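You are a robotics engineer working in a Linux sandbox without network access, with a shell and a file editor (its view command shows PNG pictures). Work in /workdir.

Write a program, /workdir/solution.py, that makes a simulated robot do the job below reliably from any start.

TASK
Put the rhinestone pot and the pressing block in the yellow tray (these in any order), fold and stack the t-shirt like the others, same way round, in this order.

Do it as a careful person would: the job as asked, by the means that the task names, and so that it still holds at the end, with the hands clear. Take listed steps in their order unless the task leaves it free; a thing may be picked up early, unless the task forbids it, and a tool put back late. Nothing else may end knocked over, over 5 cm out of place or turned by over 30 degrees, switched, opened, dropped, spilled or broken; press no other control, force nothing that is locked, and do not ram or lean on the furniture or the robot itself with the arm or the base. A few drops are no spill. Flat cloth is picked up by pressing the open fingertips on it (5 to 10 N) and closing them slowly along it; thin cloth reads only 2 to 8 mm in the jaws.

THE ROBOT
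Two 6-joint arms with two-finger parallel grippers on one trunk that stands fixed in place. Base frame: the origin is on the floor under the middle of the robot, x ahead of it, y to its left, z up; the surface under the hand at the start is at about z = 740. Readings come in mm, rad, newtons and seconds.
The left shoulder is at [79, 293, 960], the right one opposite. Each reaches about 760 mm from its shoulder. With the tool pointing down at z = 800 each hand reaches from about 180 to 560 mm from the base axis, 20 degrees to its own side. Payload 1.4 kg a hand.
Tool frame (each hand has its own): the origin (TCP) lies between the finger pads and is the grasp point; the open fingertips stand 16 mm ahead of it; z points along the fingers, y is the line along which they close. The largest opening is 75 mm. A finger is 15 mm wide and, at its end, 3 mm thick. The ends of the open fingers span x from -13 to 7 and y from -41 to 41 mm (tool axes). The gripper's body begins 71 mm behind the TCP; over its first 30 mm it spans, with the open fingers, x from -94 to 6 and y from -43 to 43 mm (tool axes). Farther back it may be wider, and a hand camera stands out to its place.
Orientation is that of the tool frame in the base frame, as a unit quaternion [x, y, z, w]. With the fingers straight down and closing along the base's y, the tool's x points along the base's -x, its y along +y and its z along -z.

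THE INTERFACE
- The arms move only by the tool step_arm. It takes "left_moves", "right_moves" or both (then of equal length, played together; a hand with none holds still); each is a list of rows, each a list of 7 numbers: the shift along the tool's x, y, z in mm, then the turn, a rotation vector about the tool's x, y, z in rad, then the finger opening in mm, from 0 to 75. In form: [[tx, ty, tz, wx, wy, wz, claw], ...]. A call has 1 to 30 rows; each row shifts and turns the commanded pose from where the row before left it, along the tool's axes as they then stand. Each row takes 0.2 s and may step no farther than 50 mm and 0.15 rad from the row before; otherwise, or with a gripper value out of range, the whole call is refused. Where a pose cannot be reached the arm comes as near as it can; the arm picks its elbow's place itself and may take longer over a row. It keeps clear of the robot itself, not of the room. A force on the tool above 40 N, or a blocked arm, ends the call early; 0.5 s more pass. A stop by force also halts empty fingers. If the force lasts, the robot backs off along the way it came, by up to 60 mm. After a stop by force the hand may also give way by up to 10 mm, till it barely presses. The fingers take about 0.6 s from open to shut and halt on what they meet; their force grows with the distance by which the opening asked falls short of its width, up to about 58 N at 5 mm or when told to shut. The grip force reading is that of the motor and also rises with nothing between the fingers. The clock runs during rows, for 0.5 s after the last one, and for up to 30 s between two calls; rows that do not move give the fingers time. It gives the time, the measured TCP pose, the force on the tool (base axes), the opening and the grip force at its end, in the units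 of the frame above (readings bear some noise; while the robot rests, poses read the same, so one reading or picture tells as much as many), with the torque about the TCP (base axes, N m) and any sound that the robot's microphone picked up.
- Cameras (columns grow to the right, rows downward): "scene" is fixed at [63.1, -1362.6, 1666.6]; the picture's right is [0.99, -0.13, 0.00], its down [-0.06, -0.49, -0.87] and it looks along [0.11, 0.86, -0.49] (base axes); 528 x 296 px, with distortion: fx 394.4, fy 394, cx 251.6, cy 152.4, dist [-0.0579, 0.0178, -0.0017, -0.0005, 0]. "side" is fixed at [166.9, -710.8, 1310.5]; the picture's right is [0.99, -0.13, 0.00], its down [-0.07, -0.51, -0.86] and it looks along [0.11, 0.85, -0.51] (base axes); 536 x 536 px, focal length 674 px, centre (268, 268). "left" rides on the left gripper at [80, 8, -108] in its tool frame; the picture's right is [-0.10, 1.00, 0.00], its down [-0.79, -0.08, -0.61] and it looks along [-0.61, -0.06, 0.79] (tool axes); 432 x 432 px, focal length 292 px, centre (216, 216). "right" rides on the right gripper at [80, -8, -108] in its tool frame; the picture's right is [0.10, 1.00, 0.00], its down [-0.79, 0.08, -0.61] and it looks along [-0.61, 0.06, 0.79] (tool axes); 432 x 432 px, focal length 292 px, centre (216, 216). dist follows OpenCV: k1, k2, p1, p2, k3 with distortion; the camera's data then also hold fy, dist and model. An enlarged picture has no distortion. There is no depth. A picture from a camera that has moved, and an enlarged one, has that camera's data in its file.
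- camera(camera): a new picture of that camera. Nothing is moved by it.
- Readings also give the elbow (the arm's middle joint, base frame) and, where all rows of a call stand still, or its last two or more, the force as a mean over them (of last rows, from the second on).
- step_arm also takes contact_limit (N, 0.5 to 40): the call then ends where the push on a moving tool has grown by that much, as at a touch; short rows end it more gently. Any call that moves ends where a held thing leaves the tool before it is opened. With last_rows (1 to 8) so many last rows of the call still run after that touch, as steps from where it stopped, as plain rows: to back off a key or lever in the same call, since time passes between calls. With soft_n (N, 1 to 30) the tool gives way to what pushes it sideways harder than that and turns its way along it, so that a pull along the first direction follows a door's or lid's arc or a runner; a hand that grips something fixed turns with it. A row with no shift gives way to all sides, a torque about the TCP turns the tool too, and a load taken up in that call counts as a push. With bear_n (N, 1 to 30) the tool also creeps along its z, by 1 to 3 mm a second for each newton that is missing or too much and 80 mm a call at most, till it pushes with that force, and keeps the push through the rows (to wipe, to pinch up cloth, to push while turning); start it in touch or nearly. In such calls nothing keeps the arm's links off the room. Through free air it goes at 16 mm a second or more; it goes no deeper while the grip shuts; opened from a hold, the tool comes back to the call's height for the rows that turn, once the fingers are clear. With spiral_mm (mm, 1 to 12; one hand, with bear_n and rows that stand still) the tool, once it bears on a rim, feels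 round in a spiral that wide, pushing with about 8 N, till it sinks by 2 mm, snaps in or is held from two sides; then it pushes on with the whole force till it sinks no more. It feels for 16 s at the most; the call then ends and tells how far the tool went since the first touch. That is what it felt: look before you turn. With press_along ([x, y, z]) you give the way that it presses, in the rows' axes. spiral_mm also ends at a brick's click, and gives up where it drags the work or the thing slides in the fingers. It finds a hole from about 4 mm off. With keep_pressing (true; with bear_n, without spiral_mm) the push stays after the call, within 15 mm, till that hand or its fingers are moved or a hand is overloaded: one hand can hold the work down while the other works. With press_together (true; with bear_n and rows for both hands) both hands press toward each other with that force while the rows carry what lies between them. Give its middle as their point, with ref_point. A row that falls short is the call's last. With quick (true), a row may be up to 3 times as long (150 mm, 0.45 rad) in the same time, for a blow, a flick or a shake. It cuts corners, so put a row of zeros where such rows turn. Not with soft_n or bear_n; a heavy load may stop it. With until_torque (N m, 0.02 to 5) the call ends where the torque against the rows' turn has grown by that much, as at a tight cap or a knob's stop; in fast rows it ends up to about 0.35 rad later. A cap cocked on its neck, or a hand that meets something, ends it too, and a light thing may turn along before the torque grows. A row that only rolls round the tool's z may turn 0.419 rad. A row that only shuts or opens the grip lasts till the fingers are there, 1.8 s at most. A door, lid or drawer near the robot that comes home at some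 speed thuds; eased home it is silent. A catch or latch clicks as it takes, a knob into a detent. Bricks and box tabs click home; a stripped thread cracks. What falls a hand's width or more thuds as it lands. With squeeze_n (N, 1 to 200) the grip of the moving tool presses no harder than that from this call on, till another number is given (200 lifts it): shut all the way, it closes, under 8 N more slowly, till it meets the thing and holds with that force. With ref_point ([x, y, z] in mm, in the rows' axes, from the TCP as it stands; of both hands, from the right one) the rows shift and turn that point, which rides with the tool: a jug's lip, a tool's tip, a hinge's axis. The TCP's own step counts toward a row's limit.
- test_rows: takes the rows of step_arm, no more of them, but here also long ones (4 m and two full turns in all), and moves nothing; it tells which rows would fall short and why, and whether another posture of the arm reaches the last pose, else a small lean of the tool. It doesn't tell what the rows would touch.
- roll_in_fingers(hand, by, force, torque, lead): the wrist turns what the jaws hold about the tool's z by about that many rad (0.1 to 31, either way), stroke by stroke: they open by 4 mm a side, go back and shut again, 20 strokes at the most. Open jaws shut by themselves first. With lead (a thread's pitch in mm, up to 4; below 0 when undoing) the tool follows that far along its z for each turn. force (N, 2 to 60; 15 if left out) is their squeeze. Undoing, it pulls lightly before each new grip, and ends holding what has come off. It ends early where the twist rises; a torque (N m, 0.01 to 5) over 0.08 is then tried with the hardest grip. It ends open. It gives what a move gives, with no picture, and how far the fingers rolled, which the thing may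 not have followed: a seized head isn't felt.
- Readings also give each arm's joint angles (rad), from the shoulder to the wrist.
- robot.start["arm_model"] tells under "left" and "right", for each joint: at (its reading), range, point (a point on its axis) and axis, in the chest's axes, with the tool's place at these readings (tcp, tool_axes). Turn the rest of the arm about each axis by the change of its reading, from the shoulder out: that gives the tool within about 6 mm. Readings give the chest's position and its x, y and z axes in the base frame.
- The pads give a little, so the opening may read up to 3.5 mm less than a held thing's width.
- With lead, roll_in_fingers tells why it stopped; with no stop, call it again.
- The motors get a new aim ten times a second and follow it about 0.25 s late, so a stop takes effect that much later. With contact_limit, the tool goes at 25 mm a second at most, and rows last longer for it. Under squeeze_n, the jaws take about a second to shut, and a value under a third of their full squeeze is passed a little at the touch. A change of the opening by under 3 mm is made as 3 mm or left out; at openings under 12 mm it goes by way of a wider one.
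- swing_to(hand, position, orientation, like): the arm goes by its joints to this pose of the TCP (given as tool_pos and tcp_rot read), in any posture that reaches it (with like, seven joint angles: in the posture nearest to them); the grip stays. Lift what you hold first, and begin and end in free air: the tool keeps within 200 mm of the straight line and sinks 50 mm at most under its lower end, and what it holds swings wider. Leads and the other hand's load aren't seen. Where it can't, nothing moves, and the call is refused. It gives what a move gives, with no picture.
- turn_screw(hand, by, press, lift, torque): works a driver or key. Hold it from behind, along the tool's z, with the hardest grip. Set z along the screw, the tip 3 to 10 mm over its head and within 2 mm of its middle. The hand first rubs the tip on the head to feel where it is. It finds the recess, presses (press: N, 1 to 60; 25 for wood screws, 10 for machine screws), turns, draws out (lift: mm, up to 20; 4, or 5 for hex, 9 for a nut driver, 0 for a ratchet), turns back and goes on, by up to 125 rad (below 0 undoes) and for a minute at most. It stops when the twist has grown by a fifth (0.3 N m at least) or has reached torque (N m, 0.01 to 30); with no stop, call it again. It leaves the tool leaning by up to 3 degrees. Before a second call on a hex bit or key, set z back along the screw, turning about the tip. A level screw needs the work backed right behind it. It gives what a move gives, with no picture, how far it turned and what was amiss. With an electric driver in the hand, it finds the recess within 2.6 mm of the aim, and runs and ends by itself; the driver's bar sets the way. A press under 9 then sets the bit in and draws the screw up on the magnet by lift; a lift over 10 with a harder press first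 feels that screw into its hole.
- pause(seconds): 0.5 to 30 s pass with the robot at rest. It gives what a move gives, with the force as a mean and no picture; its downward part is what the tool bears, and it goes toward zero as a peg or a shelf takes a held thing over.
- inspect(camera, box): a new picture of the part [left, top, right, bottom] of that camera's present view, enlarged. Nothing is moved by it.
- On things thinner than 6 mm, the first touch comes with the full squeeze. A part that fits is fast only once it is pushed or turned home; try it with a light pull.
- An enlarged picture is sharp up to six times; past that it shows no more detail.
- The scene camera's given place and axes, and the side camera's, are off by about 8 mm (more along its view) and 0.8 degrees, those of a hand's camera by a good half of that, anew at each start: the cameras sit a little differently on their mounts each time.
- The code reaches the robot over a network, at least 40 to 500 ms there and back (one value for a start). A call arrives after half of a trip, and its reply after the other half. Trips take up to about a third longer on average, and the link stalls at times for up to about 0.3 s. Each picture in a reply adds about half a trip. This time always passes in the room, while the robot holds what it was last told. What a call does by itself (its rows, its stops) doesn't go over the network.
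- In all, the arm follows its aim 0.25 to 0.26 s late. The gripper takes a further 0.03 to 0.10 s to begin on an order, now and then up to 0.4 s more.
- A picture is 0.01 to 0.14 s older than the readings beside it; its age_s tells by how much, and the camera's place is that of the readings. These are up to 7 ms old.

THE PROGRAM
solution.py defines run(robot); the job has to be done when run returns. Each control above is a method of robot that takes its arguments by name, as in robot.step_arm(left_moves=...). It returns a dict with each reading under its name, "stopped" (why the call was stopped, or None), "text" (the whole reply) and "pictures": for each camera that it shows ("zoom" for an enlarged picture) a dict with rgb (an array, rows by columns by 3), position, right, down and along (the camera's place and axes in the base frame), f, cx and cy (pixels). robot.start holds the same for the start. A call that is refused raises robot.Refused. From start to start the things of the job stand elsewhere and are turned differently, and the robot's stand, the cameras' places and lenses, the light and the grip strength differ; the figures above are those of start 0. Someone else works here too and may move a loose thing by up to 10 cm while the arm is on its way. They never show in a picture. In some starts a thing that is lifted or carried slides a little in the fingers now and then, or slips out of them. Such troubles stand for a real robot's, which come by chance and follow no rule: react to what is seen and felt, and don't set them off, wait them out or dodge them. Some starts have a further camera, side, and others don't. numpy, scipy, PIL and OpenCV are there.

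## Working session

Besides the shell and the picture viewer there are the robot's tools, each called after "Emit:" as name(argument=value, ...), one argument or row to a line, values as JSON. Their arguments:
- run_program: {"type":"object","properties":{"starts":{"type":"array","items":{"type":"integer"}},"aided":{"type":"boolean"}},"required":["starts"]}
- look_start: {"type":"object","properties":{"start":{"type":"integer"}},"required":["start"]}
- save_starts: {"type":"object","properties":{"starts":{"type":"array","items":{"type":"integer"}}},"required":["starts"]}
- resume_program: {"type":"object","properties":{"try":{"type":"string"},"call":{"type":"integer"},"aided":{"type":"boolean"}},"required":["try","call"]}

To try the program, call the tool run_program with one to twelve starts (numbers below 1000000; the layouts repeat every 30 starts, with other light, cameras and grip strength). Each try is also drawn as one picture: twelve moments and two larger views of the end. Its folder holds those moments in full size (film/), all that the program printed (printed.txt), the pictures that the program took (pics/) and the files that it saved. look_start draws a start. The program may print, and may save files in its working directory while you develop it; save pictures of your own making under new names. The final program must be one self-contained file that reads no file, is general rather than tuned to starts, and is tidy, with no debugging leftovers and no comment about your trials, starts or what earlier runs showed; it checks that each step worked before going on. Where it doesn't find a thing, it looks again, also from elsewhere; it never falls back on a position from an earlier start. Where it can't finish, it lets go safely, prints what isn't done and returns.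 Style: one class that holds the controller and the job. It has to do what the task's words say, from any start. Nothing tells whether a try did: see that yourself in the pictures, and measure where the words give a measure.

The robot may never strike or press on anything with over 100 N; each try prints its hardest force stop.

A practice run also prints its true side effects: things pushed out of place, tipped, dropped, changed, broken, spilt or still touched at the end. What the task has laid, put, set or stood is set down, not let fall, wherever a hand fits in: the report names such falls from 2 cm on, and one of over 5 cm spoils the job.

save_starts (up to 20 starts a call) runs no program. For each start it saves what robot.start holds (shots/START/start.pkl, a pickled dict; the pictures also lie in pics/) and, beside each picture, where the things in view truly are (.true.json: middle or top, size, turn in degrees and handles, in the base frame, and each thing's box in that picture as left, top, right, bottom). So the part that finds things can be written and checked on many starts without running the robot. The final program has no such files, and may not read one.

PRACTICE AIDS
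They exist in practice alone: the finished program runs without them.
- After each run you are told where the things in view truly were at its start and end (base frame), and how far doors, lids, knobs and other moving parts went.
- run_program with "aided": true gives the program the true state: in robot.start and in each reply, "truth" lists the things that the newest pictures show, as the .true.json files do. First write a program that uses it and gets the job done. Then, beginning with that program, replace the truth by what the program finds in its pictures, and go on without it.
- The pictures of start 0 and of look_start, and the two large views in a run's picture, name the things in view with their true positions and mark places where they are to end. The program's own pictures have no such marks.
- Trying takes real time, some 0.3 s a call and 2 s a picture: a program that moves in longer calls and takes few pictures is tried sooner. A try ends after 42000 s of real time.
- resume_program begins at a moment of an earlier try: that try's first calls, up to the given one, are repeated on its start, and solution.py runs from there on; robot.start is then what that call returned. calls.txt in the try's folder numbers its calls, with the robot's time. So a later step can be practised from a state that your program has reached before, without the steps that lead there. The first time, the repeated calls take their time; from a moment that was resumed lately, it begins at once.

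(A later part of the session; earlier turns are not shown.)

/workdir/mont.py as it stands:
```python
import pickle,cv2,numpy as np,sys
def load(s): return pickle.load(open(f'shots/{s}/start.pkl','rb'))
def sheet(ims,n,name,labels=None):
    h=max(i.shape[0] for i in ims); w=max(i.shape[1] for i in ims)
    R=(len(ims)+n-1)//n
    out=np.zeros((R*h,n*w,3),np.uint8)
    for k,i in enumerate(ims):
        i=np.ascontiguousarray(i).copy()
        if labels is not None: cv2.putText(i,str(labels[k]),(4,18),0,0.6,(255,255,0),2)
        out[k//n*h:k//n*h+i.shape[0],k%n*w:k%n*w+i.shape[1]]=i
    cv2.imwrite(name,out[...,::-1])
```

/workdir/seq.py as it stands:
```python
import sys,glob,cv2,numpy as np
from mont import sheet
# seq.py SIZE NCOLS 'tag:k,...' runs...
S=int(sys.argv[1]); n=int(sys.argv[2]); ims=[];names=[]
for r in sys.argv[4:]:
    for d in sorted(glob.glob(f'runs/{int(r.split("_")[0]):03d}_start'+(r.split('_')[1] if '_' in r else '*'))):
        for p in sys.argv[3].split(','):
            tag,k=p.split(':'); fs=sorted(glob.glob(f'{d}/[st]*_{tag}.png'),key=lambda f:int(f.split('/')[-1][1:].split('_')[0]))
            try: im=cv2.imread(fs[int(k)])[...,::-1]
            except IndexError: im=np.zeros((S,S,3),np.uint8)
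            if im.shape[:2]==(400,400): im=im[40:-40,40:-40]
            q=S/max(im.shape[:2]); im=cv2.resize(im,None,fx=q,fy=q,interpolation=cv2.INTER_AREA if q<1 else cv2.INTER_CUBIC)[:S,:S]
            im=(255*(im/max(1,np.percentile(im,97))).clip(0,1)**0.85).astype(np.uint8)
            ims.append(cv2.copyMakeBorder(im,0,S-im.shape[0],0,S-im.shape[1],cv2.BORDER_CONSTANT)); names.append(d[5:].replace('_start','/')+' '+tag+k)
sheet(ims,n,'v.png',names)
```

```bash
cd /workdir && python st.py 25 330 4 'stack:-1'
```

```text
(no output)
```

View /workdir/v.png

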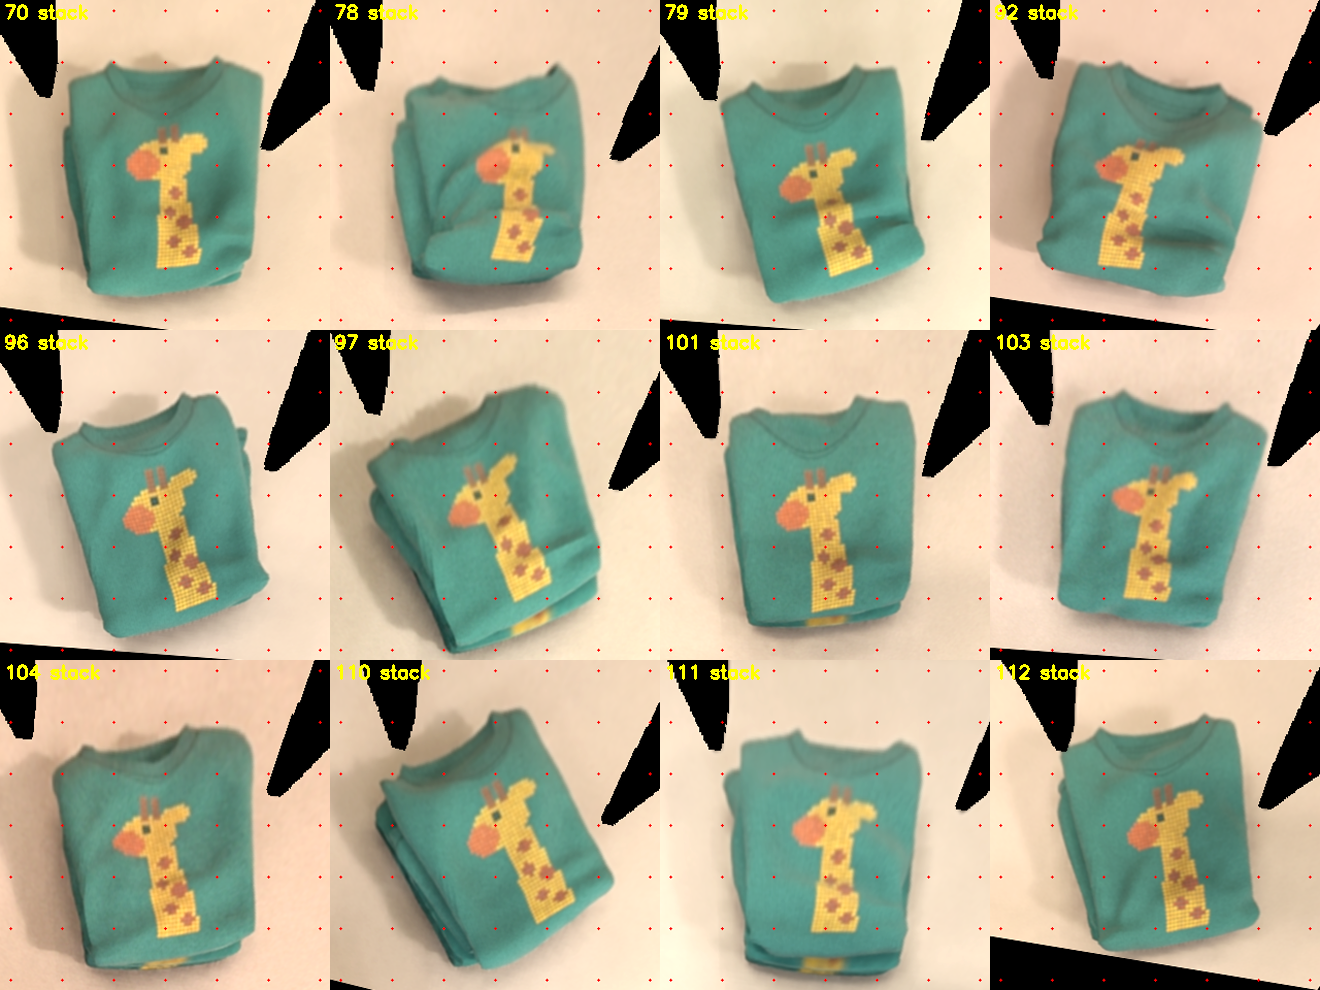

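```bash
cd /workdir && grep -n -B8 -A8 -E "TROUBLE" runs/025_start92/log.txt | cut -c1-220 | head -90; cat st.py
```

```text
91-[513s c164.9] pinch r p[333  31 745] err[-7 -4  3] ypr[ 0 -1 -1] F[ 0.1 -0.1  8.5] w5.1 g7.7
92-[547s c166.4] pinch l p[628 119 754] err[-1 -3 -6] ypr[ 0 25  0] F[ 2.7 -0.3 -0.9] w1.1 g56.5
93-[547s c166.4] pinch r p[335  32 750] err[-5 -2 -6] ypr[ 0 -1  0] F[ 0.1 -0.6 -0.5] w4.9 g6.2
94-   held {'right': array([ 30., 135.]), 'left': array([321., 222.])}
95-[604s c168.1] turn_over r p[344 -15 822] err[ 2  2 -3] ypr[0 0 0] F[1.2 1.2 0.4] w4.9 g6.4
96-[604s c168.1] turn_over l p[632  40 864] err[  0  -0 -13] ypr[-2 36 -6] F[-0.6 -0.2 -1.4] w1.1 g56.1
97-[685s c170.9] turn_over r p[342 113 828] err[1 2 3] ypr[0 1 2] F[-1.6 -2.6  0 ] w4.9 g6.4
98-[685s c170.9] turn_over l p[634 180 870] err[ 2 -0 -8] ypr[ 0 27  0] F[ 2.6 -0.7  0.5] w1.1 g56.0
99:   TROUBLE ['stopped in row 3 (left hand): the held thing left the tool; the commanded pose is now the measured one']
100-[757s c174.5] turn_over r p[336 103 782] err[-5 -3 -9] ypr[ 0 -1  1] F[ 0.9  1.3 -0.2] w4.9 g6.6
101-[757s c174.5] turn_over l p[625 118 845] err[ -7   1 -15] ypr[-1 28 -3] F[-0.2 -0.3  0.2] w0.0 g43.1
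102-[820s c177.7] turn_over r p[338  57 750] err[-3 -1 -3] ypr[-1  5 32] F[1.1 0.6 2.1] w3.0 g55.9
103-[820s c177.7] turn_over l p[629 -40 754] err[-3 -1  1] ypr[ -4  38 -15] F[-2.3  1.8  0.2] w0.0 g43.1
104-[844s c179.0] turn_over r p[341  64 757] err[-0  7  4] ypr[-1  6 34] F[0.7 1.4 3 ] w29.9 g0.0
105-[844s c179.0] turn_over l p[634 -42 758] err[ 2 -2  5] ypr[ -4  39 -15] F[-0.3  0.5  0.3] w30.0 g0.1
106-[875s c180.9] turn_over r p[343  44 757] err[ 2  0 -4] ypr[-3 10 20] F[-0.2  0.1 -0.8] w30.0 g0.1
107-[875s c180.9] turn_over l p[633 -52 764] err[ 1 -1  1] ypr[ -7  37 -24] F[ 1.4 -1.7 -0.3] w30.0 g0.0
--
125-[956s c213.7] pinch l p[630 204 775] err[15  7 29] ypr[ 2 26  3] F[-1.8  0.9 14.5] w0.0 g43.3
126-[961s c215.2] pinch l p[621 200 779] err[ 6  3 19] ypr[ 1 24  1] F[-2.5  0.7  0.2] w0.0 g43.3
127-   MISSED ['left']
128-[962s c216.2] pinch l p[621 199 779] err[ 6  2 19] ypr[ 1 24  1] F[-1.4  0.1  0.2] w40.0 g0.0
129-[962s c217.0] pinch l p[617 200 785] err[ 2  3 -0] ypr[ 1 23  1] F[-1   0.3 -1 ] w40.0 g0.1
130-[963s c217.9] pinch l p[615 189 785] err[0 4 7] ypr[ 1 22  1] F[-3.2  0.3 -0.2] w40.0 g0.1
131-[973s c219.1] pinch l p[617 186 768] err[ 2  1 13] ypr[ 1 23  1] F[-0.8  0.1  5.2] w39.9 g0.1
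132-[1001s c220.7] pinch l p[618 185 765] err[ 3  1 20] ypr[ 1 23  1] F[-1.3  0.4 14.7] w39.9 g0.0
133:   TROUBLE ['stops so far: 1, the hardest at 60 N', 'stopped in row 1 (left hand): the force on the tool passed its limit at 60 N (the readings are from after the stop); the commanded pose is now the measured one']
134-[1036s c222.4] pinch l p[612 188 749] err[-3  3  4] ypr[ 1 21  1] F[ 0.1 -0.1  2.8] w26.8 g0.2
135-[1059s c223.6] pinch l p[611 189 747] err[-1  1 -3] ypr[ 1 21  1] F[ 1.7 -0.7  6.8] w1.8 g51.8
136-[1089s c224.9] pinch l p[609 189 756] err[-3  1 -8] ypr[ 1 20  1] F[-1.1 -0.1 -0.9] w1.8 g51.9
137-   held {'left': array([341., 164.])}
138-[1115s c226.2] turn_over l p[615 180 776] err[ 1  1 -4] ypr[ 1 21  1] F[-2.6  0.1  0.4] w1.8 g50.9
139-[1169s c229.1] turn_over l p[617  38 760] err[2 0 7] ypr[ 1 29 -3] F[-3.4  2   1.7] w1.8 g51.5
140-[1186s c230.1] turn_over l p[617  38 757] err[1 0 4] ypr[ 0 29 -3] F[-2.9  1.6  0.4] w29.8 g0.1
141-[1206s c231.2] turn_over l p[616  29 758] err[ 1  3 -4] ypr[ 0 30 -4] F[-0.4 -0.3 -0.4] w29.8 g0.2
import sys,glob,cv2,numpy as np
from mont import sheet
# usage: st.py RUN SIZE NCOLS 'scan:-1,pack:0,top:0' [starts]
run=int(sys.argv[1]); S=int(sys.argv[2]); n=int(sys.argv[3]); starts=sys.argv[5:]
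ds=[d for d in sorted(glob.glob(f'runs/{run:03d}_*'),key=lambda d:int(d.split('start')[1].split('_')[0])) if not starts or d.split('start')[1].split('_')[0] in starts]
ims=[];names=[]
for d in ds:
    for p in sys.argv[4].split(','):
        tag,k=p.split(':'); fs=sorted(glob.glob(f'{d}/[st]*_{tag}.png'),key=lambda f:int(f.split('/')[-1][1:].split('_')[0]))
        try: f=fs[int(k)]; im=cv2.imread(f)[...,::-1]
        except IndexError: im=np.zeros((S,S,3),np.uint8)
        if tag in('pack','top','stack','pile') and im.shape[0]==400: im=im[40:-40,40:-40]
        if tag=='scan' and im.shape[0]==560: im=im[30:-30,30:-30]
        k=S/max(im.shape[:2]); im=cv2.resize(im,None,fx=k,fy=k,interpolation=cv2.INTER_AREA if k<1 else cv2.INTER_CUBIC)[:S,:S]
        im=(255*(im/max(1,np.percentile(im,97))).clip(0,1)**0.85).astype(np.uint8)
        ims.append(cv2.copyMakeBorder(im,0,S-im.shape[0],0,S-im.shape[1],cv2.BORDER_CONSTANT)); names.append(d.split('start')[1]+' '+tag)
sheet(ims,n,'v.png',names)
```

```bash
cd /workdir && for s in 78 79 92 104 112 70; do echo "== $s"; grep -E "WHERE|bites|packet|hem" runs/025_start$s/log.txt | grep -v TRUTH | cut -c1-200; done; python seq.py 260 6 'pack:-1,grip:0,hang:0,lay:2,lay:4,lay:5' 25_78 25_79 25_92 25_104
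```

```text
== 78
   {'inset': 23, 'bite': 44, 'hem': 448}
   packet [405.  23.] -6.0 208 [[86.0, 80.0], [-85.0, -80.0]] neck 0.0
   packet [555.   6.] 182.0 225 [[86.0, 86.0], [-93.0, -79.0]] neck 0.0
   packet [555.   7.] 182.0 225 [[86.0, 86.0], [-94.0, -79.0]] neck 0.0
   bites [63. 49.] [-64.  63.] skew -2.2
   WHERE hands 86,305,264 65,178,256 neck 51,246,85 hem 35,282,102 36,228,66 slv 60,296,189 44,182,168
   WHERE hands 137,80,258 136,-47,259 neck 113,13,87 hem 85,52,103 107,-18,58 slv 113,65,184 121,-47,164
   WHERE hands 138,78,186 130,-50,178 neck 113,14,9 hem 84,55,28 99,-30,1 slv 114,64,104 117,-46,85
   WHERE hands 70,79,159 71,-50,167 neck 113,0,-3 hem 38,45,1 97,-29,1 slv 54,55,60 69,-53,70
   WHERE hands 3,75,109 1,-54,117 neck 105,-5,1 hem 38,45,1 79,-34,4 slv 32,53,30 16,-58,27
   WHERE hands -55,68,57 -59,-60,52 neck 78,-10,1 hem 39,40,6 72,-37,9 slv 12,52,29 0,-58,11
   WHERE hands -70,67,28 -77,-60,19 neck 70,-11,5 hem 37,42,8 66,-37,13 slv 7,52,29 -1,-58,11
== 79
   {'inset': 23, 'bite': 44, 'hem': 438}
   packet [393. -28.] 9.0 209 [[87.0, 82.0], [-84.0, -85.0]] neck 6.0
   packet [549.  17.] 173.0 224 [[83.0, 83.0], [-86.0, -80.0]] neck -2.0
   packet [549.  16.] 173.0 224 [[83.0, 83.0], [-86.0, -80.0]] neck -2.0
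   bites [47. 50.] [-59.  54.] skew 5.0
   WHERE hands 66,308,253 36,195,269 neck 52,220,64 hem 35,274,62 31,217,90 slv 69,293,144 8,184,171
   WHERE hands 108,103,259 124,-14,259 neck 127,17,60 hem 101,65,62 112,-9,79 slv 118,85,131 112,-44,154
   WHERE hands 106,102,171 117,-16,178 neck 129,5,-24 hem 103,50,4 106,-15,1 slv 121,76,43 102,-48,74
   WHERE hands 41,94,160 58,-23,166 neck 120,10,-23 hem 89,50,6 95,-18,4 slv 76,72,34 65,-49,51
   WHERE hands -23,81,110 -9,-36,115 neck 119,3,-12 hem 84,47,4 85,-24,4 slv 59,65,24 33,-57,21
   WHERE hands -85,70,53 -72,-47,51 neck 98,2,1 hem 72,47,5 71,-28,4 slv 31,63,24 18,-61,10
   WHERE hands -98,63,27 -89,-47,18 neck 89,4,1 hem 72,48,7 69,-29,5 slv 23,62,24 17,-60,10
== 92
   {'inset': 23, 'bite': 44, 'hem': 438}
   packet [396. -16.] 3.0 209 [[104.0, 100.0], [-99.0, -105.0]] neck -6.0
   packet [535.  31.] 187.0 219 [[105.0, 103.0], [-100.0, -107.0]] neck -1.0
   packet [536.  29.] 187.0 220 [[105.0, 103.0], [-101.0, -107.0]] neck -1.0
   bites [52. 51.] [-80.  76.] skew 3.7
   WHERE hands 31,322,257 21,160,264 neck 22,237,75 hem 9,284,83 6,186,110 slv 30,218,195 28,214,173
   WHERE hands 109,108,264 137,-51,261 neck 124,28,80 hem 110,73,94 123,-33,98 slv 135,5,183 122,9,180
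   WHERE hands 105,108,171 132,-53,180 neck 121,16,-8 hem 103,65,1 116,-43,19 slv 132,-2,95 124,1,89
   WHERE hands 40,105,157 56,-56,165 neck 116,19,-8 hem 86,63,8 50,-47,6 slv 62,-3,78 54,0,73
   WHERE hands -26,97,107 -14,-66,113 neck 112,15,1 hem 78,66,9 40,-47,2 slv -1,-7,33 -6,-5,24
   WHERE hands -84,86,52 -76,-76,49 neck 86,9,1 hem 69,68,9 37,-50,10 slv -18,-10,10 -18,-6,5
   WHERE hands -101,80,22 -92,-75,19 neck 78,5,1 hem 66,70,9 35,-52,11 slv -18,-11,11 -18,-6,5
== 104
   {'inset': 23, 'bite': 44, 'hem': 448}
   packet [406. -22.] 6.0 202 [[88.0, 83.0], [-86.0, -85.0]] neck -3.0
   packet [556.  20.] 177.0 225 [[87.0, 88.0], [-91.0, -84.0]] neck -1.0
   packet [556.  22.] 177.0 225 [[88.0, 87.0], [-91.0, -84.0]] neck -1.0
   bites [49. 48.] [-62.  61.] skew 3.4
   WHERE hands 100,302,258 70,175,259 neck 77,249,53 hem 66,271,74 52,212,73 slv 79,272,151 61,200,132
   WHERE hands 128,93,257 139,-35,257 neck 126,27,52 hem 106,54,76 113,-30,66 slv 121,46,131 123,-18,135
   WHERE hands 125,91,170 134,-36,178 neck 126,16,-33 hem 96,51,2 111,-46,1 slv 119,42,39 124,-20,47
   WHERE hands 59,85,161 74,-41,166 neck 121,24,-31 hem 91,52,3 100,-50,5 slv 79,39,28 81,-23,40
   WHERE hands -3,75,111 6,-52,115 neck 122,25,-25 hem 87,53,3 94,-50,8 slv 66,37,14 54,-27,13
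   WHERE hands -62,63,54 -52,-64,51 neck 115,21,-3 hem 79,58,7 83,-52,4 slv 50,34,14 40,-31,7
   WHERE hands -79,59,24 -69,-65,16 neck 106,15,1 hem 77,58,8 78,-55,6 slv 47,35,15 38,-32,7
== 112
   {'inset': 23, 'bite': 44, 'hem': 438}
   packet [388. -15.] 10.0 205 [[86.0, 82.0], [-85.0, -83.0]] neck 4.0
   packet [546.  33.] 171.0 229 [[86.0, 82.0], [-90.0, -78.0]] neck 15.0
   packet [547.  30.] 171.0 228 [[86.0, 82.0], [-89.0, -79.0]] neck 15.0
   bites [50. 47.] [-65.  62.] skew 2.8
   WHERE hands 129,288,259 83,162,261 neck 124,220,56 hem 112,268,80 89,209,70 slv 124,280,165 83,184,157
   WHERE hands 111,88,257 120,-46,252 neck 138,28,52 hem 97,73,79 116,0,58 slv 113,71,142 118,-21,137
   WHERE hands 108,86,171 118,-46,180 neck 135,7,-27 hem 105,52,1 111,-28,0 slv 113,60,58 117,-30,60
   WHERE hands 41,84,160 48,-50,170 neck 121,5,-27 hem 91,49,3 104,-27,4 slv 67,60,42 65,-34,43
   WHERE hands -25,77,113 -17,-56,117 neck 123,7,-22 hem 87,49,3 89,-29,6 slv 44,60,17 38,-35,9
   WHERE hands -79,66,55 -75,-65,53 neck 116,4,-2 hem 78,53,4 80,-33,8 slv 31,58,13 35,-36,9
   WHERE hands -92,63,25 -94,-66,19 neck 103,-3,1 hem 74,55,5 73,-33,10 slv 24,55,13 31,-39,8
== 70
   {'inset': 23, 'bite': 44, 'hem': 448}
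   packet [406. -31.] 8.0 208 [[84.0, 82.0], [-84.0, -83.0]] neck 9.0
   packet [554.  22.] 177.0 233 [[86.0, 89.0], [-88.0, -86.0]] neck 13.0
   packet [554.  23.] 177.0 233 [[86.0, 89.0], [-89.0, -86.0]] neck 13.0
   bites [49. 46.] [-61.  59.] skew 2.8
   WHERE hands 68,307,258 44,182,258 neck 51,231,43 hem 33,284,83 26,191,70 slv 55,298,125 28,179,125
   WHERE hands 126,83,259 135,-39,257 neck 139,6,47 hem 90,49,90 115,-39,64 slv 125,53,104 128,-44,124
   WHERE hands 124,85,178 130,-40,178 neck 129,4,-34 hem 91,51,5 115,-45,-5 slv 123,49,17 125,-46,44
   WHERE hands 56,80,160 69,-43,165 neck 124,2,-35 hem 81,50,4 110,-48,1 slv 103,47,9 97,-39,31
   WHERE hands -7,73,109 0,-51,114 neck 122,2,-31 hem 74,54,4 103,-51,2 slv 96,47,10 70,-44,21
   WHERE hands -66,62,55 -61,-61,48 neck 118,-3,-6 hem 60,50,4 85,-57,7 slv 71,41,10 45,-48,19
   WHERE hands -81,59,25 -77,-61,16 neck 109,-6,1 hem 58,51,4 79,-59,10 slv 62,40,11 42,-49,18
```

View /workdir/v.png

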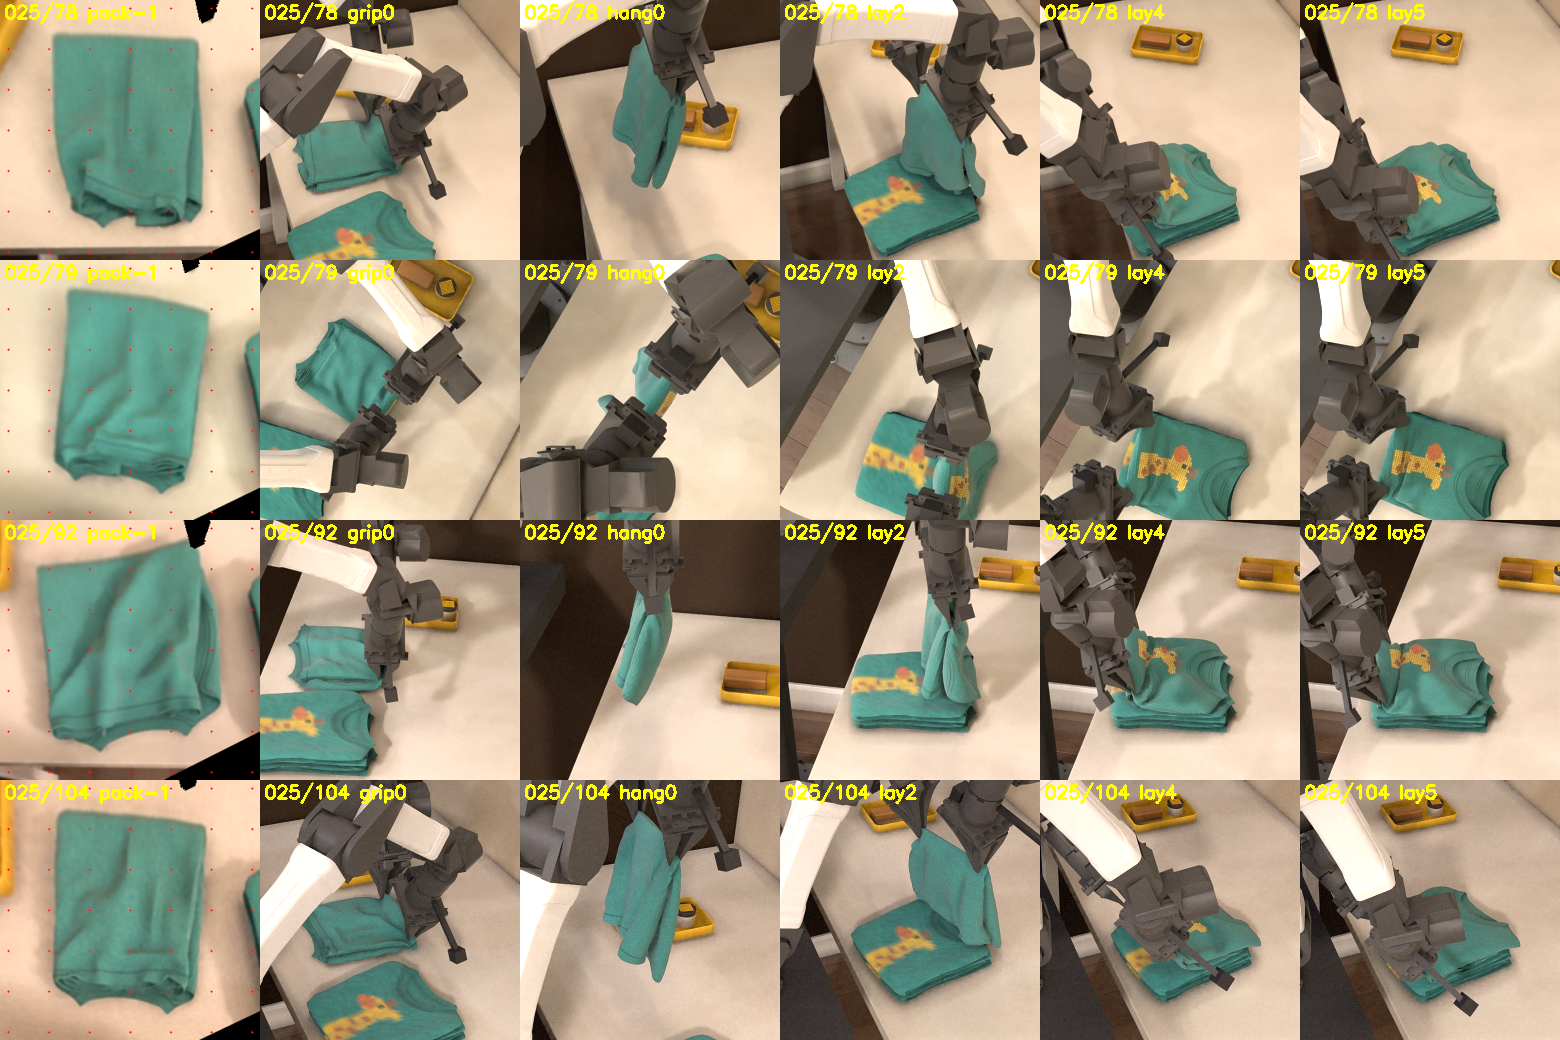

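```bash
cd /workdir && ls runs/025_start79 runs/025_start79/film | head -80; for s in 78 79 92 104 112 70 96 97 101 103 110 111; do echo -n "$s: "; grep -E "pinch [lr]" runs/025_start$s/log.txt | tail -2 | sed -E 's/.*pinch ([lr]).*(w[0-9.]+) (g[0-9.]+)/\1 \2 \3/' | tr '\n' ' '; grep -E "WHERE" runs/025_start$s/log.txt | sed -n 2p | cut -c1-70; done
```

```text
runs/025_start79:
calls.txt
film
film.png
halved.pkl
log.txt
pics
printed.txt
ready.pkl
s19_take.png
s26_take.png
s28_put.png
s35_take.png
s37_put.png
s61_pushed.png
s66_grip.png
s67_hang.png
s68_lay.png
s69_lay.png
s70_lay.png
s71_lay.png
s72_lay.png
s73_lay.png
s76_pushed.png
solution.py
stowed.pkl
strip.pkl
t44_scan.png
t47_scan.png
t50_scan.png
t53_scan.png
t55_pack.png
t58_pile.png
t60_pack.png
t63_pile.png
t65_pack.png
t75_stack.png
t78_stack.png
v01_left.pkl
v02_right.pkl
v03_left.pkl
v04_left.pkl
v05_left.pkl
v06_left.pkl
v07_right.pkl
v08_right.pkl
v09_right.pkl
v10_right.pkl
v11_left.pkl
v12_left.pkl
v13_left.pkl
v14_left.pkl
v15_left.pkl
v16_left.pkl
v17_left.pkl
v18_left.pkl
v20_left.pkl
v21_left.pkl
v22_left.pkl
v23_left.pkl
v24_left.pkl
v25_left.pkl
v27_left.pkl
v29_left.pkl
v30_left.pkl
v31_left.pkl
v32_left.pkl
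v33_left.pkl
v34_left.pkl
v36_left.pkl
v38_left.pkl
v39_left.pkl
v40_left.pkl
v41_left.pkl
v42_left.pkl
v43_right.pkl
v45_left.pkl
v46_right.pkl
v48_left.pkl
v49_right.pkl
78: l w6.8 g49.4 l w6.8 g49.1    WHERE hands 137,80,258 136,-47,259 neck 113,13,87 hem 85,52,103 107
79: l w5.8 g57.8 r w6.0 g57.8    WHERE hands 108,103,259 124,-14,259 neck 127,17,60 hem 101,65,62 11
92: l w6.3 g56.1 r w7.4 g43.8    WHERE hands 109,108,264 137,-51,261 neck 124,28,80 hem 110,73,94 12
104: l w6.9 g8.8 r w7.8 g8.3    WHERE hands 128,93,257 139,-35,257 neck 126,27,52 hem 106,54,76 113
112: l w8.0 g7.2 r w7.8 g6.2    WHERE hands 111,88,257 120,-46,252 neck 138,28,52 hem 97,73,79 116,
70: l w8.6 g5.4 r w6.9 g7.0    WHERE hands 126,83,259 135,-39,257 neck 139,6,47 hem 90,49,90 115,-
96: l w8.1 g5.4 r w5.3 g50.3    WHERE hands 119,93,258 130,-39,259 neck 137,20,62 hem 102,56,73 119
97: l w6.1 g37.4 r w7.8 g9.6    WHERE hands 120,93,257 136,-23,261 neck 146,19,57 hem 107,64,81 128
101: l w7.8 g6.8 r w7.3 g8.3    WHERE hands 115,85,259 123,-32,259 neck 136,14,62 hem 107,40,57 118
103: l w6.0 g45.9 r w6.1 g47.9    WHERE hands 114,88,258 125,-36,262 neck 130,17,57 hem 111,49,86 118
110: l w7.8 g8.7 r w7.8 g13.0    WHERE hands 109,89,256 118,-24,253 neck 139,-1,53 hem 98,47,84 111,
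111: l w3.6 g51.8 r w8.6 g18.1    WHERE hands 114,101,265 128,-20,261 neck 144,13,56 hem 105,80,71 11
```

```bash
cd /workdir && ls runs/025_start79/film; python -c "
import cv2
for s in (78,79,92,104):
    im=cv2.imread(f'runs/025_start{s}/film.png'); print(im.shape)
"; grep -n -E "pinch [lr]" runs/025_start79/log.txt | tail -12 | cut -c1-150; echo; grep -n -E "pinch [lr]" runs/025_start104/log.txt | tail -12 | cut -c1-150;  echo; grep -n -E "pinch [lr]|MISS" runs/025_start78/log.txt | tail -20 | cut -c1-150; echo;  grep -n -E "pinch [lr]|MISS" runs/025_start92/log.txt | tail -10 | cut -c1-150
```

```text
00_0s.png
01_25s.png
02_51s.png
03_74s.png
04_104s.png
05_131s.png
06_166s.png
07_212s.png
08_270s.png
09_335s.png
10_417s.png
11_503s.png
(1000, 1280, 3)
(1000, 1280, 3)
(1000, 1280, 3)
(1000, 1280, 3)
197:[1534s c328.8] pinch l p[268  27 757] err[ 0  3 -4] ypr[-84   4 -30] F[-0.2  0.7 -1 ] w4.2 g58.0
198:[1534s c328.8] pinch r p[283 -80 764] err[3 4 3] ypr[97 -4 31] F[ 0.4 -0.1 -1.7] w4.4 g11.0
256:[2138s c426.6] pinch l p[537  81 812] err[-2  2  2] ypr[-97  -3 -30] F[-2.5  0.3 -0.7] w51.8 g0.1
257:[2138s c426.6] pinch r p[519 -44 816] err[-5 -1  6] ypr[82  4 30] F[-3.5  0.2 -0.7] w51.8 g0.1
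258:[2150s c428.1] pinch l p[539  78 762] err[-0 -1  5] ypr[-98  -4 -30] F[-0.5  0.4  1.2] w51.8 g0.0
259:[2150s c428.1] pinch r p[521 -40 765] err[-3  3  8] ypr[83  4 30] F[0.3 0.5 0.5] w51.8 g0.1
260:[2184s c429.8] pinch l p[536  79 752] err[-3 -0  5] ypr[-98  -5 -30] F[ 0.4  1.7 10.6] w51.6 g0.1
261:[2184s c429.8] pinch r p[518 -41 752] err[-5  2  5] ypr[83  3 30] F[-1  -0.5  6.7] w51.8 g0.1
262:[2326s c436.4] pinch l p[531  79 751] err[-8 -1  4] ypr[-97  -6 -31] F[0.6 0.6 9.9] w5.8 g58.1
263:[2326s c436.4] pinch r p[517 -36 753] err[-7  7  6] ypr[83  2 32] F[ 0  -0.3  8.1] w6.0 g57.6
264:[2372s c437.8] pinch l p[534  78 760] err[-5 -2 -1] ypr[-98  -5 -31] F[-0.9  0.6 -0.4] w5.8 g57.8
265:[2372s c437.8] pinch r p[519 -35 760] err[-5  8 -1] ypr[83  2 32] F[ 0   0.4 -0.8] w6.0 g57.8

164:[1489s c280.7] pinch l p[279  55 759] err[ 0  1 -2] ypr[-89   1 -30] F[ 0.8  0.6 -1.2] w2.9 g50.8
165:[1489s c280.7] pinch r p[282 -64 759] err[ 1  1 -2] ypr[92 -1 30] F[-0.8  0.5 -1.5] w4.6 g50.4
221:[2013s c373.2] pinch l p[535  92 809] err[-6  3 -1] ypr[-92  -2 -29] F[-3.2  0.5 -1 ] w52.1 g0.0
222:[2013s c373.2] pinch r p[530 -46 811] err[-4 -3  1] ypr[86  2 30] F[-2.9  0.6  0.2] w51.9 g0.1
223:[2023s c374.8] pinch l p[539  87 760] err[-3 -2  3] ypr[-94  -2 -30] F[0.4 0.4 1.3] w52.1 g0.5
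224:[2023s c374.8] pinch r p[531 -42 761] err[-3  2  4] ypr[87  2 30] F[0.7 0.3 0.5] w51.9 g0.0
225:[2056s c376.5] pinch l p[537  89 748] err[-5  0  1] ypr[-94  -3 -30] F[0.5 1  8.2] w52.1 g0.0
226:[2056s c376.5] pinch r p[530 -43 753] err[-3  1  6] ypr[87  2 30] F[-2  -1   8.6] w51.9 g0.2
227:[2294s c387.8] pinch l p[535  87 748] err[-7 -2  1] ypr[-94  -3 -30] F[-0.8  0.4  7.5] w7.1 g9.4
228:[2294s c387.8] pinch r p[528 -39 753] err[-6  4  6] ypr[87  1 31] F[-1.2 -1   9.2] w8.2 g10.8
229:[2324s c389.1] pinch l p[539  85 758] err[-3 -4 -3] ypr[-94  -3 -31] F[-0.1 -0.6 -0.2] w6.9 g8.8
230:[2324s c389.1] pinch r p[530 -37 759] err[-4  6 -2] ypr[88  1 31] F[0.1 0.3 0.4] w7.8 g8.3

169:[1624s c294.6] pinch l p[328  61 758] err[-1  1 -3] ypr[-92  -1 -31] F[ 0.8  0.3 -0.9] w3.2 g60.1
170:[1624s c294.6] pinch r p[323 -49 757] err[-4 -1 -4] ypr[89  0 31] F[-0.5  0.3 -0.3] w2.4 g60.6
226:[2267s c395.3] pinch l p[535  75 811] err[0 3 1] ypr[-87   2 -30] F[-3.1  0.9 -0.3] w52.0 g0.1
227:[2267s c395.3] pinch r p[537 -61 813] err[-3  0  3] ypr[92 -1 30] F[-2.9 -1.1 -0.1] w51.6 g0.1
228:[2278s c396.9] pinch l p[535  74 763] err[0 2 6] ypr[-88   1 -30] F[-0.2 -0.6  0.6] w52.0 g0.1
229:[2278s c396.9] pinch r p[536 -60 761] err[-4  1  4] ypr[92 -1 30] F[ 0.3 -0.1  1.1] w51.6 g0.5
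230:[2311s c398.7] pinch l p[526  77 745] err[-8  4 -2] ypr[-88   0 -29] F[-0.8  1.3  7.6] w52.0 g0.0
231:[2311s c398.7] pinch r p[535 -61 754] err[-5  1  7] ypr[93 -2 30] F[ 0  -0.5  7.9] w51.6 g0.0
232:[2460s c405.4] pinch l p[531  77 745] err[-4  4 -2] ypr[-88   1 -29] F[-0.1  0.6  7.2] w2.4 g45.6
233:[2460s c405.4] pinch r p[532 -59 754] err[-8  2  7] ypr[93 -3 31] F[-1.3 -0.8  8.7] w7.6 g17.1
234:[2497s c406.9] pinch l p[531  75 752] err[-3  2 -9] ypr[-88   0 -30] F[-0.8  0.1  0.1] w2.4 g45.1
235:[2497s c406.9] pinch r p[533 -58 758] err[-7  4 -3] ypr[93 -3 31] F[ 0  -0.4 -0.2] w7.6 g16.1
236:   MISSED ['left']
237:[2529s c408.2] pinch l p[531  75 752] err[-4  3 -9] ypr[-88   0 -30] F[ 0   0.2 -1 ] w52.0 g0.1
238:[2550s c409.1] pinch l p[535  74 775] err[  0   1 -11] ypr[-88   1 -30] F[-0.7  0.7  0 ] w52.0 g0.0
239:[2575s c410.0] pinch l p[518  70 770] err[ -5   3 -10] ypr[-88  -1 -30] F[ 1.6 -1.7  0 ] w52.0 g0.0
240:[2602s c411.3] pinch l p[524  66 763] err[ 1 -1  6] ypr[-87   1 -30] F[-0.5  0   1.3] w52.4 g0.0
241:[2638s c413.1] pinch l p[516  69 745] err[-7  3 -2] ypr[-87   0 -29] F[0.5 1  8.8] w52.0 g0.0
242:[2689s c415.1] pinch l p[521  69 745] err[-2  3 -2] ypr[-87   1 -30] F[0.4 0.7 8 ] w6.8 g49.4
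243:[2733s c416.6] pinch l p[520  69 752] err[-3  2 -9] ypr[-87   1 -30] F[-0.1 -0.4 -0.3] w6.8 g49.1

251:[2447s c416.9] pinch l p[504 110 811] err[-4  4  1] ypr[-82   4 -29] F[-2.3 -0.1 -1.1] w51.7 g0.0
252:[2447s c416.9] pinch r p[524 -56 809] err[-5 -4 -1] ypr[97 -5 29] F[-3.5  0.1  0.4] w52.0 g0.1
253:[2458s c418.4] pinch l p[504 108 759] err[-5  1  2] ypr[-83   4 -30] F[0.1 0  0.7] w51.7 g0.1
254:[2458s c418.4] pinch r p[524 -53 757] err[-5 -1  0] ypr[97 -5 30] F[-0.6  0   0.7] w52.0 g0.1
255:[2491s c420.0] pinch l p[500 109 745] err[-8  3 -2] ypr[-83   3 -29] F[-1.8  1.9  8.1] w51.8 g0.1
256:[2491s c420.0] pinch r p[522 -54 749] err[-7 -1  2] ypr[97 -6 30] F[ 1.3 -0.8  8.2] w52.0 g0.0
257:[2638s c426.6] pinch l p[496 108 745] err[-12   2  -2] ypr[-83   2 -30] F[-2   1.1  7.8] w6.3 g56.8
258:[2638s c426.6] pinch r p[518 -52 749] err[-11   1   2] ypr[97 -7 31] F[-0.6 -0.9  9.4] w7.5 g45.0
259:[2678s c428.0] pinch l p[501 106 752] err[-7 -0 -9] ypr[-83   3 -30] F[-0.8 -0.1 -0.6] w6.3 g56.1
260:[2678s c428.0] pinch r p[525 -48 765] err[-4  4  4] ypr[97 -6 31] F[-2.2 -1  -0.1] w7.4 g43.8
```

```bash
cd /workdir && cat > c11.py <<'E'
import glob,re,sys,numpy as np
rows=[]
for d in sorted(glob.glob('runs/02[0-9]_*')):
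    try: L=open(d+'/log.txt').read().split('\n')
    except: continue
    k=0
    for i,l in enumerate(L):
        if l.strip().startswith('held {'):
            w={m.group(1):float(m.group(2)) for x in L[i-2:i] for m in [re.search(r'pinch ([lr]) .* w([0-9.]+)',x)] if m}
            nxt=[]
            for x in L[i+1:]:
                if 'park' in x: break
                nxt.append(x)
            slip=[x for x in nxt if 'left the tool' in x]
            zero=[re.search(r'turn_over ([lr])',x).group(1) for x in nxt if re.search(r'turn_over [lr].* w0\.[0-5] ',x)]
            rows.append((d[5:],k,w,len(slip),set(zero))); k+=1
for side in (0,1):
    for h in 'lr':
        print(side,h,sorted(r[2].get(h,-1) for r in rows if r[1]==side))
for r in rows:
    if r[3] or r[4]: print(r)
E
python c11.py; grep -c "left the tool" runs/02[0-9]_*/log.txt | grep -v ":0" | tr '\n' ' '; grep -l REFOLD runs/0*/log.txt
```

```text
0 l [1.1, 1.2, 1.6, 1.6, 1.6, 1.7, 1.7, 1.7, 1.8, 1.9, 1.9, 2.0, 2.0, 2.0, 2.0, 2.0, 2.0, 2.0, 2.0, 2.1, 2.1, 2.1, 2.1, 2.1, 2.1, 2.1, 2.2, 2.2, 2.2, 2.2, 2.2, 2.3, 2.3, 2.4, 2.4, 2.4, 2.5, 2.6, 2.8, 2.8, 3.0, 3.0, 3.2, 3.3, 3.4, 3.5, 3.8, 4.0]
0 r [2.3, 2.8, 2.9, 2.9, 3.0, 3.0, 3.0, 3.0, 3.0, 3.1, 3.1, 3.1, 3.1, 3.1, 3.2, 3.2, 3.2, 3.4, 3.4, 3.6, 3.6, 3.7, 4.0, 4.0, 4.0, 4.0, 4.0, 4.0, 4.0, 4.0, 4.2, 4.2, 4.2, 4.2, 4.2, 4.2, 4.3, 4.3, 4.3, 4.4, 4.4, 4.4, 4.4, 4.5, 4.6, 4.8, 4.8, 4.9]
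1 l [1.8, 2.5, 2.6, 2.6, 2.6, 2.6, 2.7, 2.7, 2.8, 2.8, 2.9, 2.9, 3.0, 3.0, 3.1, 3.1, 3.2, 3.2, 3.2, 3.2, 3.2, 3.2, 3.2, 3.4, 3.6, 3.6, 3.6, 3.6, 3.6, 3.6, 3.8, 3.8, 3.9, 4.0, 4.0, 4.0, 4.1, 4.1, 4.3, 4.3, 4.4, 4.5, 4.6, 4.7, 4.7, 4.8, 4.8, 4.9]
1 r [-1, 1.4, 1.4, 1.4, 1.6, 1.6, 1.6, 1.6, 1.6, 1.6, 1.7, 1.7, 1.7, 1.8, 1.8, 1.9, 1.9, 2.0, 2.0, 2.0, 2.0, 2.0, 2.0, 2.0, 2.0, 2.0, 2.1, 2.1, 2.2, 2.2, 2.2, 2.2, 2.2, 2.3, 2.3, 2.3, 2.3, 2.3, 2.3, 2.4, 2.4, 2.5, 2.5, 2.6, 2.8, 2.8, 2.9, 3.1]
('025_start92', 0, {'l': 1.1, 'r': 4.9}, 1, {'l'})
runs/022_start75/log.txt:1 runs/024_start112/log.txt:2 runs/025_start110/log.txt:1 runs/025_start79/log.txt:1 runs/025_start92/log.txt:1 runs/017_start3/log.txt
runs/025_start92/log.txt
```

```bash
cd /workdir && ls old; grep -n "bite" old/*.py core.py t_full11.py 2>/dev/null | cut -c1-210 | head -40; for r in 020 021 022 023 024 025; do echo "== $r"; for d in runs/${r}_*; do echo -n "${d#*start}: "; grep -h "bites" $d/log.txt | tr -d '\n' | cut -c1-28 | tr -d '\n'; grep -c MISSED $d/log.txt| tr '\n' ';'; done; echo; done
```

```text
core.py
dev.py
job_017.py
job_018.py
job_019.py
job_022.py
job_023.py
job_024.py
lib.py
t.py
old/job_017.py:848:    def pinch_edge(self, pose, half, bite, opening):
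old/job_017.py:853:        caught = self.pinch({hand: (placed([bite, sign * side * half], pose), -heading(pose[2])[:2],
old/job_017.py:860:        bite, half, _ = self.pinch_edge(self.shirt, 68, 33, 40.0)
old/job_017.py:861:        self.carry(self.shirt, bite + 10, half, TABLE + 74)
old/job_017.py:863:        self.carry(self.shirt, bite + 80, half, TABLE + 174, step=20, rest=1)
old/job_017.py:866:        self.carry(self.shirt, 428 - bite, half, TABLE + 26, step=25, rest=1)
old/job_018.py:879:    def pinch_edge(self, pose, half, bite, opening):
old/job_018.py:884:        caught = self.pinch({hand: (placed([bite, sign * side * half], pose), -heading(pose[2])[:2],
old/job_018.py:891:        bite, half, _ = self.pinch_edge(self.shirt, max(58, half - 24), 33, 40.0)
old/job_018.py:892:        self.carry(self.shirt, bite + 10, half, TABLE + 74)
old/job_018.py:894:        self.carry(self.shirt, bite + 80, half, TABLE + 174, step=20, rest=1)
old/job_018.py:897:        self.carry(self.shirt, 438 - bite, half, TABLE + 26, step=25, rest=1)
old/job_019.py:881:    def pinch_edge(self, pose, half, bite, opening):
old/job_019.py:886:        caught = self.pinch({hand: (placed([bite, sign * side * half], pose), -heading(pose[2])[:2],
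old/job_019.py:901:        bite, half, _ = self.pinch_edge(self.shirt, max(58, half - 24), 33, 40.0)
old/job_019.py:902:        self.carry(self.shirt, bite + 10, half, TABLE + 74)
old/job_019.py:904:        self.carry(self.shirt, bite + 80, half, TABLE + 174, step=20, rest=1)
old/job_019.py:907:        self.carry(self.shirt, self.V["hem"] - bite, half, TABLE + 26, step=25, rest=1)
old/job_019.py:981:        _, half, middle = self.pinch_edge(edge, np.abs(sides[:, 1]).mean() - 22, self.V["bite"], self.V["bite"] + 10.0)
old/job_019.py:984:        top, end = PILE_TOP + length + 45 - self.V["bite"], length / 2 - 12 - self.V["bite"] / 2
old/job_022.py:889:    def pinch_edge(self, pose, half, bite, opening):
old/job_022.py:894:        caught = self.pinch({hand: (placed([bite, sign * side * half], pose), -heading(pose[2])[:2],
old/job_022.py:909:        bite, half, _ = self.pinch_edge(self.shirt, max(54, half - 28), 33, 40.0)
old/job_022.py:910:        self.carry(self.shirt, bite + 10, half, TABLE + 74)
old/job_022.py:912:        self.carry(self.shirt, bite + 80, half, TABLE + 174, step=20, rest=1)
old/job_022.py:915:        self.carry(self.shirt, self.V["hem"] - bite, half, TABLE + 26, step=25, rest=1)
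old/job_022.py:988:        _, half, middle = self.pinch_edge(packet, np.abs(sides[:, 0]).mean() - self.V["inset"], self.V["bite"], self.V["bite"] + 8.0)
old/job_023.py:906:    def pinch_edge(self, pose, half, bite, thickness=0.9):
old/job_023.py:911:        caught = self.pinch({hand: (placed([bite, sign * side * half], pose), -heading(pose[2])[:2],
old/job_023.py:912:                                    tool(facing - side * np.pi / 2, rad(30))) for hand, side in SIDE.items()}, bite + 8.0, thickness)
old/job_023.py:926:        bite, half, _ = self.pinch_edge(self.shirt, max(54, half - 28), 33)
old/job_023.py:927:        self.carry(self.shirt, bite + 10, half, TABLE + 74)
old/job_023.py:929:        self.carry(self.shirt, bite + 80, half, TABLE + 174, step=20, rest=1)
old/job_023.py:932:        self.carry(self.shirt, 424 - bite, half, TABLE + 26, step=25, rest=1)
old/job_023.py:1007:        _, half, middle = self.pinch_edge(packet, half - self.V["inset"], self.V["bite"], 3.5)
old/job_024.py:914:    def pinch_edge(self, pose, half, bite, opening, thickness=0.9):
old/job_024.py:916:        caught = self.pinch(self.over_edge(pose, bite, half), opening, thickness)
old/job_024.py:930:        bite, half = np.abs(self.pinch_edge(self.shirt, max(54, half - 28), 33, 40.0)).mean(1)
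old/job_024.py:931:        self.carry(self.shirt, bite + 10, half, TABLE + 74)
old/job_024.py:933:        self.carry(self.shirt, bite + 80, half, TABLE + 174, step=20, rest=1)
== 020
38: 0;
== 021
38: 0;
== 022
62: 0;63: 0;66: 0;67: 0;71: 0;72: 0;75: 0;76: 0;78: 0;85: 0;86: 0;89: 0;
== 023
60: 0;61: 0;63: 0;64: 0;65: 0;68: 0;69: 0;70: 0;78: 1;79: 0;86: 0;88: 0;
== 024
101:    bites [42. 43.] [-62.  580;103:    bites [40. 39.] [-69.  640;104:    bites [46. 45.] [-56.  540;110:    bites [42. 41.] [-63.  610;111:    bites [46. 44.] [-55.  510;112:    bites [54. 40.] [-59.  621;70:    bites [44. 43.] [-56.  540;78:    bites [44. 42.] [-58.  570;79:    bites [40. 40.] [-66.  620;92:    bites [38. 41.] [-56.  530;96:    bites [45. 45.] [-63.  580;97:    bites [40. 43.] [-59.  510;
== 025
101:    bites [50. 47.] [-54.  550;103:    bites [48. 48.] [-61.  590;104:    bites [49. 48.] [-62.  610;110:    bites [48. 50.] [-56.  530;111:    bites [47. 50.] [-62.  570;112:    bites [50. 47.] [-65.  620;70:    bites [49. 46.] [-61.  590;78:    bites [63. 49.] [-64.  631;79:    bites [47. 50.] [-59.  540;92:    bites [52. 51.] [-80.  761;96:    bites [51. 47.] [-64.  630;97:    bites [46. 48.] [-57.  530;
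```

```bash
cd /workdir && grep -n -B3 -A4 "would meet" runs/025_*/log.txt | cut -c1-190; grep -h "FAULT" runs/025_*/log.txt | sort | uniq -c | sort -rn | head
```

```text
runs/025_start110/log.txt-116-[418s c215.5] turn_over l p[541 -18 873] err[ 3 -1 -3] ypr[ -5  22 -11] F[ 2.3 -1.8  0.1] w2.0 g52.5
runs/025_start110/log.txt-117-[493s c219.3] turn_over r p[270 117 839] err[ 3  4 10] ypr[-2 -3  3] F[-0.9 -1.9 -0.9] w2.3 g52.3
runs/025_start110/log.txt-118-[493s c219.3] turn_over l p[548 167 881] err[ 7 -4  5] ypr[-1 11 -2] F[ 0.5  0.3 -0.2] w2.0 g52.0
runs/025_start110/log.txt:119:   TROUBLE ['left hand out of reach, approached as far as the arm can: row 1 (row 1: the arm would meet the other arm; short by 23.0 mm and 0.017 rad)']
runs/025_start110/log.txt-120-[581s c223.8] turn_over r p[261  95 786] err[ -6  -9 -10] ypr[-1 -3  0] F[ 1.6  1.4 -0.7] w2.3 g51.8
runs/025_start110/log.txt-121-[581s c223.8] turn_over l p[527 108 846] err[-13  -1 -12] ypr[-1 11 -3] F[ 3.4 -2.8  0.1] w2.0 g51.6
runs/025_start110/log.txt-122-[581s c223.8] turn_over r p[261  95 786] err[ -6  -9 -10] ypr[-1 -3  0] F[ 1.6  1.4 -0.7] w2.3 g51.8
runs/025_start110/log.txt-123-[581s c223.8] turn_over l p[527 108 846] err[-13  -1 -12] ypr[-1 11 -3] F[ 3.4 -2.8  0.1] w2.0 g51.6
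--
runs/025_start78/log.txt-134-   held {'left': array([ 35., 136.]), 'right': array([322., 221.])}
runs/025_start78/log.txt-135-[1138s c237.8] turn_over l p[ 354 -139  759] err[-1  1 -7] ypr[2 8 0] F[ 1.8 -3  -1.1] w4.0 g18.5
runs/025_start78/log.txt-136-[1138s c237.8] turn_over r p[ 649 -203  800] err[ 6  0 -0] ypr[ 2 27  1] F[ 0.6 -0.3  0.4] w2.0 g59.6
runs/025_start78/log.txt:137:   TROUBLE ['right hand out of reach, approached as far as the arm can: row 1 (row 1: the arm would meet the other arm; short by 13.0 mm and 0.017 rad)']
runs/025_start78/log.txt-138-[1241s c243.7] turn_over l p[350 -71 753] err[-3 -0 -0] ypr[  2  13 -32] F[ 0  -0.4  1.7] w4.0 g17.5
runs/025_start78/log.txt-139-[1241s c243.7] turn_over r p[640  34 766] err[ 4  0 13] ypr[ 5 40 14] F[-1.4 -2   1.9] w2.0 g59.3
runs/025_start78/log.txt-140-[1241s c243.7] turn_over l p[350 -71 753] err[-3 -0 -0] ypr[  2  13 -32] F[ 0  -0.4  1.7] w4.0 g17.5
runs/025_start78/log.txt-141-[1241s c243.7] turn_over r p[640  34 766] err[ 4  0 13] ypr[ 5 40 14] F[-1.4 -2   1.9] w2.0 g59.3
```

```bash
cd /workdir && grep -n -B1 "would meet" runs/02[2-5]_*/log.txt | cut -c1-170; python st.py 25 250 6 'scan:1,scan:2,scan:-1,pack:0,pack:-1,stack:-1' 78 110 92
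```

```text
runs/025_start110/log.txt-118-[493s c219.3] turn_over l p[548 167 881] err[ 7 -4  5] ypr[-1 11 -2] F[ 0.5  0.3 -0.2] w2.0 g52.0
runs/025_start110/log.txt:119:   TROUBLE ['left hand out of reach, approached as far as the arm can: row 1 (row 1: the arm would meet the other arm; short by 23.0 mm and 
--
runs/025_start78/log.txt-136-[1138s c237.8] turn_over r p[ 649 -203  800] err[ 6  0 -0] ypr[ 2 27  1] F[ 0.6 -0.3  0.4] w2.0 g59.6
runs/025_start78/log.txt:137:   TROUBLE ['right hand out of reach, approached as far as the arm can: row 1 (row 1: the arm would meet the other arm; short by 13.0 mm and 
```

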